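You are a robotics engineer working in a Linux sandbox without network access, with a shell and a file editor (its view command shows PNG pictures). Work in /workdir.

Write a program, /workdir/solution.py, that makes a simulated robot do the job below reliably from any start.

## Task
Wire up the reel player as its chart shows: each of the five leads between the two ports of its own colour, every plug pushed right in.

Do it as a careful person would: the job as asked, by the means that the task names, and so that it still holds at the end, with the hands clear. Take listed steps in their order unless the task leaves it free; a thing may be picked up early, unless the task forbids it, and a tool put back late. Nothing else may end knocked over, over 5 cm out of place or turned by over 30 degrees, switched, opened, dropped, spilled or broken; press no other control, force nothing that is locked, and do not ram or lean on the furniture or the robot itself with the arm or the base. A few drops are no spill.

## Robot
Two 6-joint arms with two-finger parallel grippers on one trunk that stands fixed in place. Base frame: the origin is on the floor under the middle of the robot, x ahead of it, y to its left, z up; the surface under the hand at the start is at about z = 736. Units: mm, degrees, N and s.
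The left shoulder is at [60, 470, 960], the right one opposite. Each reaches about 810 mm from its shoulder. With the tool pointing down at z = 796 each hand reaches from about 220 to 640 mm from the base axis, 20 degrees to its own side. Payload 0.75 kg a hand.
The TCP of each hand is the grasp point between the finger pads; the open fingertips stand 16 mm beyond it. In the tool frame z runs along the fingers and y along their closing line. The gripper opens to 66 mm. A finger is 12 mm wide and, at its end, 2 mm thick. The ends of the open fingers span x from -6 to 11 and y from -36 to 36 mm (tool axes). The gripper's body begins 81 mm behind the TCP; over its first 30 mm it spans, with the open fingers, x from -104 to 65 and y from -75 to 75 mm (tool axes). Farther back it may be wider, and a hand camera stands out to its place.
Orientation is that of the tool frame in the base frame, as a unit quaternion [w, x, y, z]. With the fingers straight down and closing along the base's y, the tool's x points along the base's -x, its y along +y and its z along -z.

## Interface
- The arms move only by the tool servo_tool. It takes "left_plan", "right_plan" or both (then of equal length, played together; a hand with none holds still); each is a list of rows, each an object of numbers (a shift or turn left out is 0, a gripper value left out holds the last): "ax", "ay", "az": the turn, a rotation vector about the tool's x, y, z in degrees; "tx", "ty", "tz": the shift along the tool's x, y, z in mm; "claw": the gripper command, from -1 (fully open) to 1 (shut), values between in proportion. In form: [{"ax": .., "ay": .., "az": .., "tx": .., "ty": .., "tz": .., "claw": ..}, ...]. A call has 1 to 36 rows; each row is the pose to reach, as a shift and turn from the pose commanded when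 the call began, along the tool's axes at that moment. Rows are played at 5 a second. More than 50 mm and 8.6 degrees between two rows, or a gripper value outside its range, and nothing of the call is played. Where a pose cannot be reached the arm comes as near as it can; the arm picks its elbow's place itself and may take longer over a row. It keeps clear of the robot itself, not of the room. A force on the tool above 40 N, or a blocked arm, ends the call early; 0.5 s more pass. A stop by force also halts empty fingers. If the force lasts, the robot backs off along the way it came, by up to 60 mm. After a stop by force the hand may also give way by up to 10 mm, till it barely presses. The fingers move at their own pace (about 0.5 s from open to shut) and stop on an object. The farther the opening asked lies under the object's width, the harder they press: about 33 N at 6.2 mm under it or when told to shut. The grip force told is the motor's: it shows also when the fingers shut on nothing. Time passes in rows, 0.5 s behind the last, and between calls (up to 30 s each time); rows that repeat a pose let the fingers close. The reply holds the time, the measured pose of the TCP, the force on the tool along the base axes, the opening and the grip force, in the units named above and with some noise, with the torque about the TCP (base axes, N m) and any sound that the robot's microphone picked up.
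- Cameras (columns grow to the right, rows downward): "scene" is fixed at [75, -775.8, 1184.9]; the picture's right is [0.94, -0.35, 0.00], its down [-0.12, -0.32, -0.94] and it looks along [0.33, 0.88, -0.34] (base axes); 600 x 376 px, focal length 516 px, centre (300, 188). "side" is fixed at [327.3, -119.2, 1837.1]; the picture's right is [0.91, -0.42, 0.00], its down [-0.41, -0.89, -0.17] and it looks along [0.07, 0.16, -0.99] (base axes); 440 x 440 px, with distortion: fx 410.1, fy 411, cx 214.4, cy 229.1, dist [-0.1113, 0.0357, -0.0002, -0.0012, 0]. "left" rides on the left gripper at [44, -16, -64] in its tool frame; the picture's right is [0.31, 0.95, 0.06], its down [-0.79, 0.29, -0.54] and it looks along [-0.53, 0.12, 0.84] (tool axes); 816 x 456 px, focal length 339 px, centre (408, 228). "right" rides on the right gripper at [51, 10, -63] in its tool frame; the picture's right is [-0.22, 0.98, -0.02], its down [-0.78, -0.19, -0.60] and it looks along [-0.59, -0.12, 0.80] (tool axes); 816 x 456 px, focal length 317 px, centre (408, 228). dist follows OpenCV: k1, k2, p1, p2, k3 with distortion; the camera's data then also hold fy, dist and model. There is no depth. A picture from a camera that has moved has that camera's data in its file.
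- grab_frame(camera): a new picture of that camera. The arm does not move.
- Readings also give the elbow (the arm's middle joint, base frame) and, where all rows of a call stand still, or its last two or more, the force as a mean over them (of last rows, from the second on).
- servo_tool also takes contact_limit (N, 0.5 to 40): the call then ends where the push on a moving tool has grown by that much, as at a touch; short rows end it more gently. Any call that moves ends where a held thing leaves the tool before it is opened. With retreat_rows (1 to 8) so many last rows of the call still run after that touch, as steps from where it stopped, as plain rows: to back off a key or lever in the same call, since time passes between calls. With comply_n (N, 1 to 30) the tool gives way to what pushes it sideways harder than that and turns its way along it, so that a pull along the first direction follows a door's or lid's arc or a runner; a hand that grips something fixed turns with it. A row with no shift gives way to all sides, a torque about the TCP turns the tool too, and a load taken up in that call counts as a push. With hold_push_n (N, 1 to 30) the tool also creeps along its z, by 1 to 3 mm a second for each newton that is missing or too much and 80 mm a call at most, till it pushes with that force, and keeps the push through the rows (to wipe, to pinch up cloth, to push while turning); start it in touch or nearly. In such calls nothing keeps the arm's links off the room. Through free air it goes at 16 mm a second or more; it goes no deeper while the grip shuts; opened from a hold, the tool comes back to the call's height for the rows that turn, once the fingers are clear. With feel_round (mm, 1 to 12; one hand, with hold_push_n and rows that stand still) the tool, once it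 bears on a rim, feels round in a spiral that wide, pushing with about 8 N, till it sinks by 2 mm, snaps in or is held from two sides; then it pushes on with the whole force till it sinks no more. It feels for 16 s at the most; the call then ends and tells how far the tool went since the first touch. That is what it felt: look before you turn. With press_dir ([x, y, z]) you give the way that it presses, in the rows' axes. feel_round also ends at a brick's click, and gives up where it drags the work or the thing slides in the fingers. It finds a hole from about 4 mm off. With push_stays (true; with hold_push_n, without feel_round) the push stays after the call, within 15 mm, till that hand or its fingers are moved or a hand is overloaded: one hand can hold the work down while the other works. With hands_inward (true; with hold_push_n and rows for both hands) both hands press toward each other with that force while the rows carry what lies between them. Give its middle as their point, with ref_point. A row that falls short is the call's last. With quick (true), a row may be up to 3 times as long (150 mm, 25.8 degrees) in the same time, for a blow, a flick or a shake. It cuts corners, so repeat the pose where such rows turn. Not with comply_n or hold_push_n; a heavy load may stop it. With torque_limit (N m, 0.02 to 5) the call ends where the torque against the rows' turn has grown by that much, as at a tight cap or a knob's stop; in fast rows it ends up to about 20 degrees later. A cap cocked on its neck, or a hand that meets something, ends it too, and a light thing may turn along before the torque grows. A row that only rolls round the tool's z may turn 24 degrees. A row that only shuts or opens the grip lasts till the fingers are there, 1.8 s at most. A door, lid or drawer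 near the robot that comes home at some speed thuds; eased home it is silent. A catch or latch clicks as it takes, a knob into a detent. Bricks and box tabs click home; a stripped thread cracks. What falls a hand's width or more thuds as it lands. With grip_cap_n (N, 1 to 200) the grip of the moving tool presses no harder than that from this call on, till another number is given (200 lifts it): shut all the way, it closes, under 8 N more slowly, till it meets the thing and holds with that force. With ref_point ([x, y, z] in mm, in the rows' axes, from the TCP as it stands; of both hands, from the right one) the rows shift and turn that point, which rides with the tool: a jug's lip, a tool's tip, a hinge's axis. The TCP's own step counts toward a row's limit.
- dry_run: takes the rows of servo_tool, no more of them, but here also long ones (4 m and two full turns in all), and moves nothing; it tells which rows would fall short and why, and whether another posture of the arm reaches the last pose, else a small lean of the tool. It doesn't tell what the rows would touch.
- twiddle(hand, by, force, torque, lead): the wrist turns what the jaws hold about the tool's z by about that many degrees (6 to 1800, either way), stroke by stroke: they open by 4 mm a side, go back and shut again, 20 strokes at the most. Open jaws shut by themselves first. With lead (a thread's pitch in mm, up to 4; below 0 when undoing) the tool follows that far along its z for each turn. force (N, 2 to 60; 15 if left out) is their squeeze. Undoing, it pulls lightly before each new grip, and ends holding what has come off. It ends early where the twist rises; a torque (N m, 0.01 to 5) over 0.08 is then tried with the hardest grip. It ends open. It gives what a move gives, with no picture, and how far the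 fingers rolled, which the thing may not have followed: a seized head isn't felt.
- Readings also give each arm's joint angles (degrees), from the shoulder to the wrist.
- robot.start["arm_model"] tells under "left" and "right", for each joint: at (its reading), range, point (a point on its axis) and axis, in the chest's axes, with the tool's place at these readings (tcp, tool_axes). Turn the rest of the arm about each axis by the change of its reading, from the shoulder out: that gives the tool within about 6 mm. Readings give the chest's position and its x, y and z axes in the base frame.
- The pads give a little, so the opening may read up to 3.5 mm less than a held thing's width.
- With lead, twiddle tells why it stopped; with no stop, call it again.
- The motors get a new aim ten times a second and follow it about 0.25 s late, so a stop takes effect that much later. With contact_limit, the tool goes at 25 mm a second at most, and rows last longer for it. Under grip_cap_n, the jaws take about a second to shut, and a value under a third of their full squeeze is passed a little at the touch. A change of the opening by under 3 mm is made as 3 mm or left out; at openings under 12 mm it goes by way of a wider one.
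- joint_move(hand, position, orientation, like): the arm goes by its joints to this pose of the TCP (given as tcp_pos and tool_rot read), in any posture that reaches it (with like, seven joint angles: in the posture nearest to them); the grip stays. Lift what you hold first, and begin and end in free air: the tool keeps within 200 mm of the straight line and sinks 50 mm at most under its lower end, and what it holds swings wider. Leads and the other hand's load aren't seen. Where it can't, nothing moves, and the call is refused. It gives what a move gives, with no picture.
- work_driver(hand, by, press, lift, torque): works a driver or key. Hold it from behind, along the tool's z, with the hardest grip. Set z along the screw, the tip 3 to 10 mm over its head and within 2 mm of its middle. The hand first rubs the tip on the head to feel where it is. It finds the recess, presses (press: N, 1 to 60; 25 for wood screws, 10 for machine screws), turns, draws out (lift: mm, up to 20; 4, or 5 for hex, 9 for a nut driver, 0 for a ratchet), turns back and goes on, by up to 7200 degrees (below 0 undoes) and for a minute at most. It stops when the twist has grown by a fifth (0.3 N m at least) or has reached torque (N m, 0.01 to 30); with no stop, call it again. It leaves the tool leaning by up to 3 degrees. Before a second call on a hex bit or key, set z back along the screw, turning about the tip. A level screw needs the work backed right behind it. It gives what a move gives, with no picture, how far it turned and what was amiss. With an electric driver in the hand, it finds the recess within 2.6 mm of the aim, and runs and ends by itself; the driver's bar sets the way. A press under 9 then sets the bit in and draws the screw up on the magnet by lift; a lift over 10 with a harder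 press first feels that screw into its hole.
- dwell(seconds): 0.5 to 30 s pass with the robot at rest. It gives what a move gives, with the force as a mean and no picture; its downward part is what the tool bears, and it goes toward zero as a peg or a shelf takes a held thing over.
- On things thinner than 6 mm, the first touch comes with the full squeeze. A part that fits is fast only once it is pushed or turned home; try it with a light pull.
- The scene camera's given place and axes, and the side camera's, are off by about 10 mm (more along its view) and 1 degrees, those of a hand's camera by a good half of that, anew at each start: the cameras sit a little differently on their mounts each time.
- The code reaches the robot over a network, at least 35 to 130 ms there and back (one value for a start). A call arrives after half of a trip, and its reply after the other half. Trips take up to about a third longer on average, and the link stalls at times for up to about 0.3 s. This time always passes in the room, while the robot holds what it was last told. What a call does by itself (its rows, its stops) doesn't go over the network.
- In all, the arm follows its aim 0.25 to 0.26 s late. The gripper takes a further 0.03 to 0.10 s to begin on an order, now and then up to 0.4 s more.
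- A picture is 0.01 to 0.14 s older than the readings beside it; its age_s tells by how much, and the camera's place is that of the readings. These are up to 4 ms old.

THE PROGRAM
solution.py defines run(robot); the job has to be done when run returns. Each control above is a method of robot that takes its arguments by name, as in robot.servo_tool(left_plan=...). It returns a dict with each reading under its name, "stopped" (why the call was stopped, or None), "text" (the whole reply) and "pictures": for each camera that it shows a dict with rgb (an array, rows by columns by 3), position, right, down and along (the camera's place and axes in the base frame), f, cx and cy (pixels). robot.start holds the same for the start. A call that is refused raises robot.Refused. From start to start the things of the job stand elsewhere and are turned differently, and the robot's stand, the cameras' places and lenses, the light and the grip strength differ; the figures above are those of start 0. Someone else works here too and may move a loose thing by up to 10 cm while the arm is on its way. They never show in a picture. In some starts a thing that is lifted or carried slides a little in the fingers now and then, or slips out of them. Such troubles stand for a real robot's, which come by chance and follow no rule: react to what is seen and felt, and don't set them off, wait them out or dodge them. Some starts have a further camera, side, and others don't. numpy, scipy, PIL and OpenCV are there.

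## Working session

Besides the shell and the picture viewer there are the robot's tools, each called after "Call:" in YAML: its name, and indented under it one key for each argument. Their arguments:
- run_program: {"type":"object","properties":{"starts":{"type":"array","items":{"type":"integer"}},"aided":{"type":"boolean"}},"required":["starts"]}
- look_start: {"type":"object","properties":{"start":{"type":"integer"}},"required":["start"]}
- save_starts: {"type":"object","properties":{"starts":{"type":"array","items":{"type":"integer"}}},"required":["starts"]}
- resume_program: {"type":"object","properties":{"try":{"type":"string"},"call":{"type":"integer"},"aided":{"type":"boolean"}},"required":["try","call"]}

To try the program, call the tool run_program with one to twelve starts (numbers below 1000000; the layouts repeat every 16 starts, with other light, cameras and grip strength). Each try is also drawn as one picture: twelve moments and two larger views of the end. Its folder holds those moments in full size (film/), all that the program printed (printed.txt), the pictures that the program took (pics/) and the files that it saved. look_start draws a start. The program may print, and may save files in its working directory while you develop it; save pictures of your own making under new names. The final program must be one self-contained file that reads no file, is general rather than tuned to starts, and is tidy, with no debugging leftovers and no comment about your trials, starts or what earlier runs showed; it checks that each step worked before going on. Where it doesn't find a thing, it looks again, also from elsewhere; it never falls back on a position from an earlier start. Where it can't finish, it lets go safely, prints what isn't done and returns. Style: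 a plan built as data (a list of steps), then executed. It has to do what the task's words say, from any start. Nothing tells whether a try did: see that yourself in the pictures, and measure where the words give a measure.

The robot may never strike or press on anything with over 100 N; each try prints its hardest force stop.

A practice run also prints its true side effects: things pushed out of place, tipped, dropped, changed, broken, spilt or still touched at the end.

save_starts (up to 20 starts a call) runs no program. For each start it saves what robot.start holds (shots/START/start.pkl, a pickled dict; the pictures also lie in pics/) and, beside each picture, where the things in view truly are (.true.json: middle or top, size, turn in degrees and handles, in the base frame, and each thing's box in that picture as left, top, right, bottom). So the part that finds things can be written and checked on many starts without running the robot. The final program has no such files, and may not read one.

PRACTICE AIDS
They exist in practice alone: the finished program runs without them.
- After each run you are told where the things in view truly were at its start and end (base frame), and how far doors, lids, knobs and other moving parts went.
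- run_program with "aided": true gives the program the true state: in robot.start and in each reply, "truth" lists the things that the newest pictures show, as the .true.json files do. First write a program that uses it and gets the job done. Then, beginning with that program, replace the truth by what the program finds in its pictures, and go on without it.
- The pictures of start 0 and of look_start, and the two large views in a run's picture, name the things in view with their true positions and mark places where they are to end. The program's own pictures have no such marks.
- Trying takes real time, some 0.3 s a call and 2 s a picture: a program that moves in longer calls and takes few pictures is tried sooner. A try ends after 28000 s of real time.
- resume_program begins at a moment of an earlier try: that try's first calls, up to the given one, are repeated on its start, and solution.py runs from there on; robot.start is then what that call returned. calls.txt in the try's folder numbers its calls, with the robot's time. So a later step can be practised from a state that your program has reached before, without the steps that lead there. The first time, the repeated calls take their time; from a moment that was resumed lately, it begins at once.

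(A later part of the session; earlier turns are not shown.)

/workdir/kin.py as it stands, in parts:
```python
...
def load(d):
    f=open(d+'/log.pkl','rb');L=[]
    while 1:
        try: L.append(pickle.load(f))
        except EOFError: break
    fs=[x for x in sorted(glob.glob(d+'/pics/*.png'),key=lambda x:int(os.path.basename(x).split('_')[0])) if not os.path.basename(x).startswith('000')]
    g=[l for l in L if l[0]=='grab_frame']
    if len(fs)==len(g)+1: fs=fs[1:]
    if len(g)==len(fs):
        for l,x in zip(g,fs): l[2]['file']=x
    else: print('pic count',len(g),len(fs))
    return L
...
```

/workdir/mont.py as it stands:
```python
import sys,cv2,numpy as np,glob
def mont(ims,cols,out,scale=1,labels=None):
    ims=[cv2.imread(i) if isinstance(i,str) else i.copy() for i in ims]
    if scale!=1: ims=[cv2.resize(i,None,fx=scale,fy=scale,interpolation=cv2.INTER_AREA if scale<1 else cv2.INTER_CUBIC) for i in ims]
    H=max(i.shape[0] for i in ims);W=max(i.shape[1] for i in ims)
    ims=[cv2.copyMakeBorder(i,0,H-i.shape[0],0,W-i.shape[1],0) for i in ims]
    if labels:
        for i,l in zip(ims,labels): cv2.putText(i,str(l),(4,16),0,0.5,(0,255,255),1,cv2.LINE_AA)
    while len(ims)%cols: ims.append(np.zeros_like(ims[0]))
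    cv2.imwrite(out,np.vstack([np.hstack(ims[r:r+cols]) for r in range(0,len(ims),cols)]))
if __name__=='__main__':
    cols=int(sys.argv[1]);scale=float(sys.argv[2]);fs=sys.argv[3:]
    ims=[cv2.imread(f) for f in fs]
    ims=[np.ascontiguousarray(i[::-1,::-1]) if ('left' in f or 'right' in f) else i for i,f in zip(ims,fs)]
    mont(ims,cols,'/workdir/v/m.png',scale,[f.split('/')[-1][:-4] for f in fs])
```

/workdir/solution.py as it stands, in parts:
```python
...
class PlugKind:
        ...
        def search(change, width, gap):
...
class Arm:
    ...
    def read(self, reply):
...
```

View /workdir/runs/032_start50009/film.png

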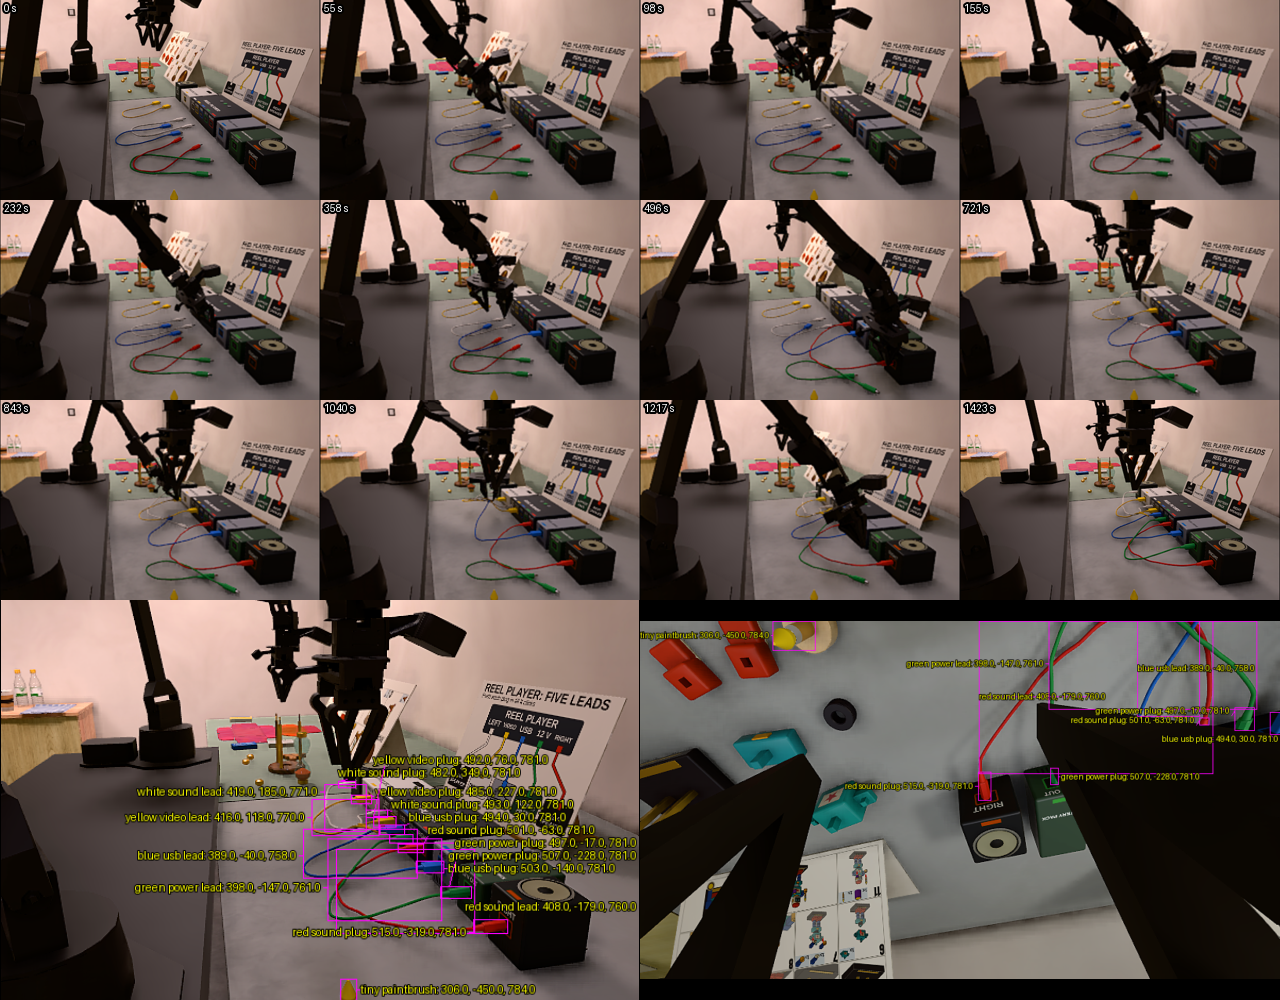

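Call:
run_program:
  starts: [50016,50017,50018,50019]

```text
start 50016: the program ran to its end; ended at 1345 s after 1043 calls; force stops 1, the hardest at 40 N; side effects: none; picture: runs/033_start50016/film.png
truly, at the start (base frame, mm): red sound lead middle [265.0, -67.0, 738.0]; red sound plug middle [391.0, -62.0, 741.0], turned -105.0 degrees; red sound plug middle [372.0, -132.0, 741.0], turned -105.0 degrees; blue usb lead middle [356.0, 78.0, 738.0]; blue usb plug middle [459.0, 145.0, 740.0], turned -77.0 degrees; blue usb plug middle [480.0, 75.0, 740.0], turned -74.0 degrees; white sound lead middle [261.0, 67.0, 739.0]; white sound plug middle [325.0, 171.0, 741.0], turned -50.0 degrees; white sound plug middle [386.0, 109.0, 741.0], turned -58.0 degrees; green power lead middle [419.0, -249.0, 738.0]; green power plug middle [536.0, -209.0, 742.0], turned -88.0 degrees; green power plug middle [538.0, -281.0, 742.0], turned -88.0 degrees; yellow video lead middle [292.0, 340.0, 738.0]; yellow video plug middle [399.0, 402.0, 741.0], turned -77.0 degrees; yellow video plug middle [415.0, 332.0, 741.0], turned -77.0 degrees; tiny paintbrush middle [361.0, -425.0, 779.0], turned 99.0 degrees
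truly, at the end (base frame, mm): red sound lead middle [437.0, -151.0, 755.0]; red sound plug middle [517.0, -11.0, 774.0], turned -80.0 degrees; red sound plug middle [558.0, -272.0, 775.0], turned -82.0 degrees; blue usb lead middle [414.0, 14.0, 756.0]; blue usb plug middle [501.0, 74.0, 774.0], turned -82.0 degrees; blue usb plug middle [528.0, -94.0, 774.0], turned -83.0 degrees; white sound lead middle [399.0, 219.0, 763.0]; white sound plug middle [452.0, 389.0, 774.0], turned -80.0 degrees; white sound plug middle [490.0, 159.0, 774.0], turned -81.0 degrees; green power lead middle [438.0, -127.0, 759.0]; green power plug middle [508.0, 30.0, 774.0], turned -78.0 degrees; green power plug middle [542.0, -182.0, 774.0], turned -79.0 degrees; yellow video lead middle [370.0, 185.0, 754.0]; yellow video plug middle [470.0, 268.0, 774.0], turned -81.0 degrees; yellow video plug middle [494.0, 116.0, 774.0], turned -81.0 degrees; tiny paintbrush middle [361.0, -425.0, 779.0], turned 99.0 degrees

start 50017: the program ran to its end; ended at 1393 s after 1127 calls; force stops 5, the hardest at 40 N; side effects: none; picture: runs/033_start50017/film.png
truly, at the start (base frame, mm): red sound lead middle [301.0, -83.0, 741.0]; red sound plug middle [427.0, -84.0, 744.0], turned -101.0 degrees; red sound plug middle [409.0, -149.0, 744.0], turned -103.0 degrees; blue usb lead middle [316.0, -53.0, 742.0]; blue usb plug middle [401.0, 37.0, 743.0], turned -61.0 degrees; blue usb plug middle [437.0, -25.0, 743.0], turned -60.0 degrees; white sound lead middle [265.0, 198.0, 741.0]; white sound plug middle [385.0, 237.0, 744.0], turned -89.0 degrees; white sound plug middle [387.0, 165.0, 744.0], turned -89.0 degrees; green power lead middle [358.0, -361.0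, 741.0]; green power plug middle [439.0, -270.0, 744.0], turned -54.0 degrees; green power plug middle [481.0, -328.0, 744.0], turned -54.0 degrees; yellow video lead middle [324.0, 333.0, 741.0]; yellow video plug middle [444.0, 364.0, 744.0], turned -92.0 degrees; yellow video plug middle [442.0, 292.0, 744.0], turned -92.0 degrees; hourglass middle [364.0, 540.0, 801.0], turned -83.0 degrees
truly, at the end (base frame, mm): red sound lead middle [452.0, -173.0, 769.0]; red sound plug middle [548.0, -294.0, 779.0], turned -83.0 degrees; red sound plug middle [517.0, -37.0, 779.0], turned -83.0 degrees; blue usb lead middle [419.0, -79.0, 761.0]; blue usb plug middle [503.0, 53.0, 778.0], turned -82.0 degrees; blue usb plug middle [524.0, -115.0, 778.0], turned -83.0 degrees; white sound lead middle [373.0, 244.0, 758.0]; white sound plug middle [466.0, 371.0, 779.0], turned -83.0 degrees; white sound plug middle [494.0, 144.0, 779.0], turned -83.0 degrees; green power lead middle [413.0, -106.0, 758.0]; green power plug middle [509.0, 8.0, 779.0], turned -82.0 degrees; green power plug middle [535.0, -203.0, 779.0], turned -83.0 degrees; yellow video lead middle [374.0, 161.0, 758.0]; yellow video plug middle [479.0, 249.0, 778.0], turned -83.0 degrees; yellow video plug middle [497.0, 98.0, 778.0], turned -83.0 degrees; tiny paintbrush middle [348.0, -439.0, 780.0], turned 97.0 degrees

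start 50018: the program ran to its end; ended at 1355 s after 1054 calls; force stops 1, the hardest at 40 N; side effects: none; picture: runs/033_start50018/film.png
truly, at the start (base frame, mm): red sound lead middle [269.0, -132.0, 751.0]; red sound plug middle [390.0, -168.0, 753.0], turned -122.0 degrees; red sound plug middle [354.0, -231.0, 753.0], turned -123.0 degrees; blue usb lead middle [310.0, -103.0, 750.0]; blue usb plug middle [415.0, -37.0, 752.0], turned -76.0 degrees; blue usb plug middle [436.0, -107.0, 752.0], turned -75.0 degrees; white sound lead middle [272.0, 51.0, 750.0]; white sound plug middle [385.0, 109.0, 753.0], turned -80.0 degrees; white sound plug middle [398.0, 38.0, 753.0], turned -80.0 degrees; green power lead middle [270.0, -339.0, 750.0]; green power plug middle [392.0, -309.0, 754.0], turned -93.0 degrees; green power plug middle [388.0, -381.0, 754.0], turned -93.0 degrees; yellow video lead middle [401.0, 250.0, 750.0]; yellow video plug middle [526.0, 256.0, 753.0], turned -104.0 degrees; yellow video plug middle [508.0, 187.0, 753.0], turned -104.0 degrees; tiny paintbrush middle [216.0, -513.0, 790.0], turned 82.0 degrees
truly, at the end (base frame, mm): red sound lead middle [382.0, -286.0, 781.0]; red sound plug middle [444.0, -424.0, 789.0], turned -98.0 degrees; red sound plug middle [478.0, -170.0, 789.0], turned -97.0 degrees; blue usb lead middle [365.0, -144.0, 767.0]; blue usb plug middle [489.0, -76.0, 789.0], turned -98.0 degrees; blue usb plug middle [465.0, -245.0, 789.0], turned -98.0 degrees; white sound lead middle [411.0, 141.0, 769.0]; white sound plug middle [537.0, 240.0, 789.0], turned -98.0 degrees; white sound plug middle [504.0, 17.0, 789.0], turned -98.0 degrees; green power lead middle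 [359.0, -212.0, 768.0]; green power plug middle [482.0, -123.0, 789.0], turned -97.0 degrees; green power plug middle [454.0, -332.0, 789.0], turned -99.0 degrees; yellow video lead middle [395.0, 72.0, 767.0]; yellow video plug middle [516.0, 119.0, 789.0], turned -98.0 degrees; yellow video plug middle [495.0, -30.0, 789.0], turned -98.0 degrees; hourglass middle [483.0, 429.0, 818.0], turned -98.0 degrees

start 50019: the program ran to its end; ended at 1375 s after 1064 calls; force stops 1, the hardest at 40 N; side effects: none; picture: runs/033_start50019/film.png
truly, at the start (base frame, mm): red sound lead middle [280.0, -132.0, 744.0]; red sound plug middle [405.0, -129.0, 746.0], turned -106.0 degrees; red sound plug middle [385.0, -199.0, 746.0], turned -106.0 degrees; blue usb lead middle [305.0, 43.0, 746.0]; blue usb plug middle [418.0, -1.0, 746.0], turned -128.0 degrees; blue usb plug middle [375.0, -59.0, 746.0], turned -128.0 degrees; white sound lead middle [312.0, 122.0, 745.0]; white sound plug middle [438.0, 132.0, 746.0], turned -102.0 degrees; white sound plug middle [419.0, 62.0, 746.0], turned -103.0 degrees; green power lead middle [336.0, -393.0, 744.0]; green power plug middle [456.0, -365.0, 747.0], turned -94.0 degrees; green power plug middle [450.0, -437.0, 747.0], turned -94.0 degrees; yellow video lead middle [274.0, 176.0, 744.0]; yellow video plug middle [376.0, 245.0, 747.0], turned -73.0 degrees; yellow video plug middle [396.0, 176.0, 747.0], turned -72.0 degrees; tiny paintbrush middle [249.0, -501.0, 786.0], turned 86.0 degrees
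truly, at the end (base frame, mm): red sound lead middle [388.0, -255.0, 761.0]; red sound plug middle [498.0, -133.0, 779.0], turned -94.0 degrees; red sound plug middle [478.0, -397.0, 779.0], turned -94.0 degrees; blue usb lead middle [384.0, -126.0, 759.0]; blue usb plug middle [502.0, -48.0, 779.0], turned -94.0 degrees; blue usb plug middle [490.0, -218.0, 779.0], turned -94.0 degrees; white sound lead middle [413.0, 161.0, 759.0]; white sound plug middle [526.0, 271.0, 779.0], turned -94.0 degrees; white sound plug middle [511.0, 36.0, 779.0], turned -94.0 degrees; green power lead middle [384.0, -195.0, 761.0]; green power plug middle [499.0, -91.0, 779.0], turned -93.0 degrees; green power plug middle [483.0, -305.0, 779.0], turned -95.0 degrees; yellow video lead middle [398.0, 81.0, 759.0]; yellow video plug middle [516.0, 148.0, 779.0], turned -94.0 degrees; yellow video plug middle [505.0, -6.0, 779.0], turned -94.0 degrees; hourglass middle [453.0, 457.0, 805.0], turned -94.0 degrees
```

```bash
cd /workdir && wc -c runs/033_*/printed.txt; python3 - <<'E'
s=open('d46.py').read()
s=s.replace('D={','''D={50016:"517 -11 558 -272 501 74 528 -94 452 389 490 159 508 30 542 -182 470 268 494 116",
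50017:"548 -294 517 -37 503 53 524 -115 466 371 494 144 509 8 535 -203 479 249 497 98",
50018:"444 -424 478 -170 489 -76 465 -245 537 240 504 17 482 -123 454 -332 516 119 495 -30",
50019:"498 -133 478 -397 502 -48 490 -218 526 271 511 36 499 -91 483 -305 516 148 505 -6",
''')
exec(s)
import glob,cv2,re,numpy as np
from mont import mont
ims=[];L=[]
for d in sorted(glob.glob('runs/033_*')):
    F=sorted(glob.glob(d+'/pics/*.png'),key=lambda f:int(re.search(r'/(\d+)_[a-z]+\.png',f).group(1)))
    F=[f for f in F if 'left' in f or 'right' in f]
    for f in ([f for f in F if 'left' in f][-2],F[-1]):
        ims.append(np.ascontiguousarray(cv2.imread(f)[::-1,::-1]));L.append(d[-5:]+' '+f.split('/')[-1])
mont(ims,2,'v/m.png',.7,L)
E
md5sum solution.py; cmp solution.py runs/033_start50019/solution.py && echo same
```

```text
0 runs/033_start50016/printed.txt
0 runs/033_start50017/printed.txt
0 runs/033_start50018/printed.txt
0 runs/033_start50019/printed.txt
0 total
offset by kind [ 1.5 -1.   1.5 -0.8 -1.1]
50016 wywybgrbgr most out of line 0.8
50017 wywybgrbgr most out of line 0.4
50018 wywybgrbgr most out of line 1.3
50019 wywybgrbgr most out of line 1.3
50004 wywybgrbgr most out of line 0.6
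50005 wywybgrbgr most out of line 0.7
50006 wywybgrbgr most out of line 0.6
50007 wywybgrbgr most out of line 0.5
50008 wywybgrbgr most out of line 0.7
50009 wywybgrbgr most out of line 0.9
50010 wywybgrbgr most out of line 0.6
50011 wywybgrbgr most out of line 0.9
50012 wywybgrbgr most out of line 0.6
50013 wywybgrbgr most out of line 0.6
50014 wywybgrbgr most out of line 0.5
50015 wywybgrbgr most out of line 0.7
97cef2cba024ca97338fe4fd1045e62b  solution.py
same
```

View /workdir/v/m.png

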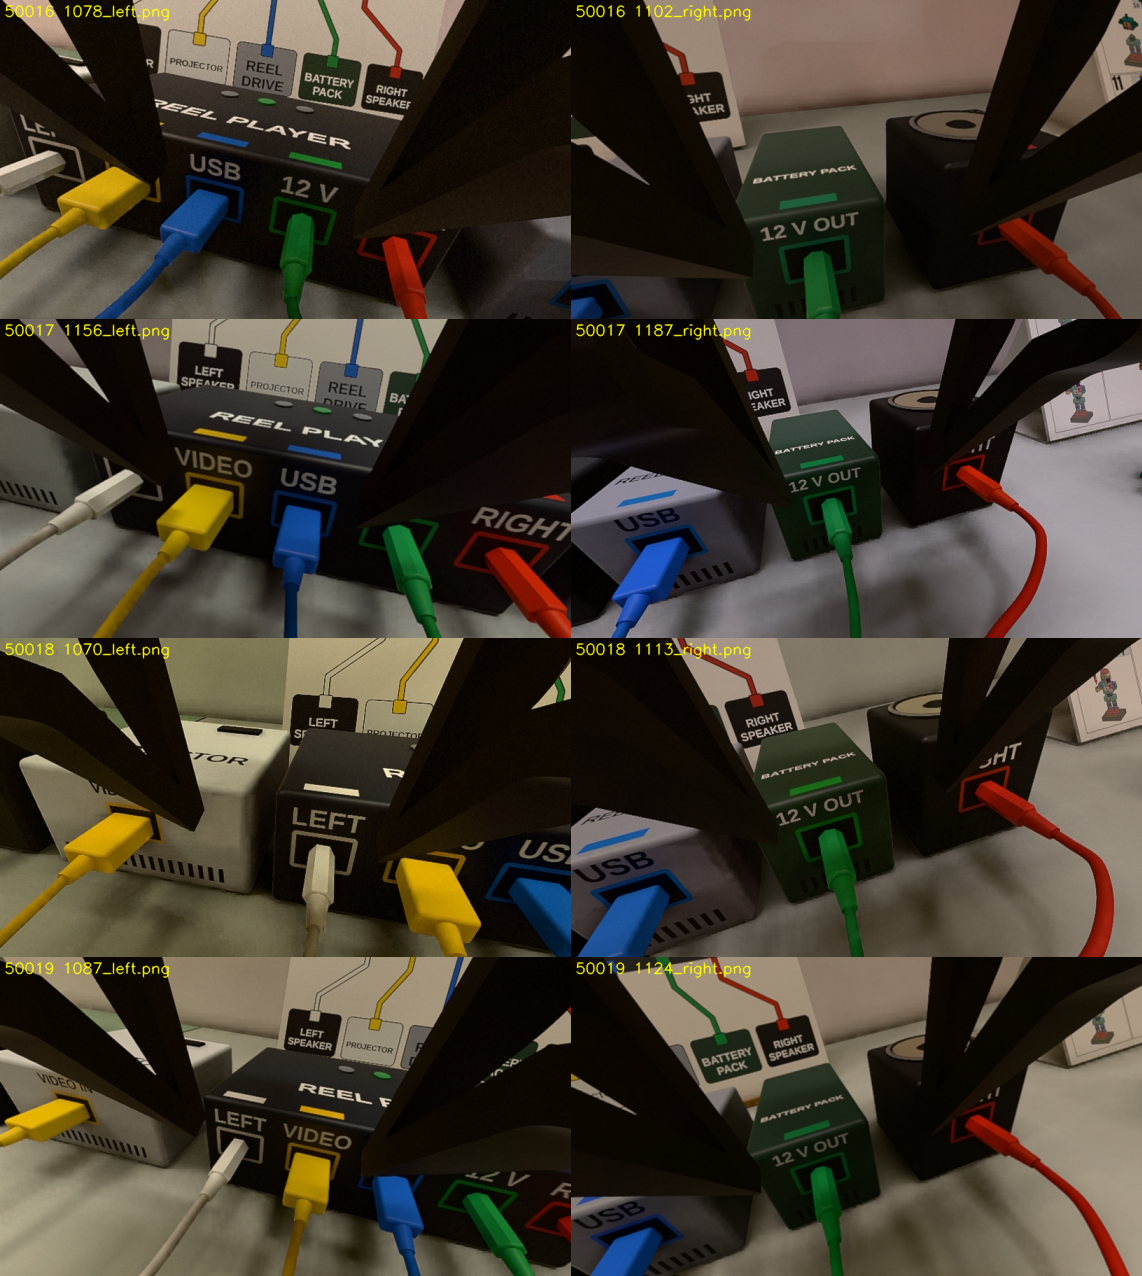

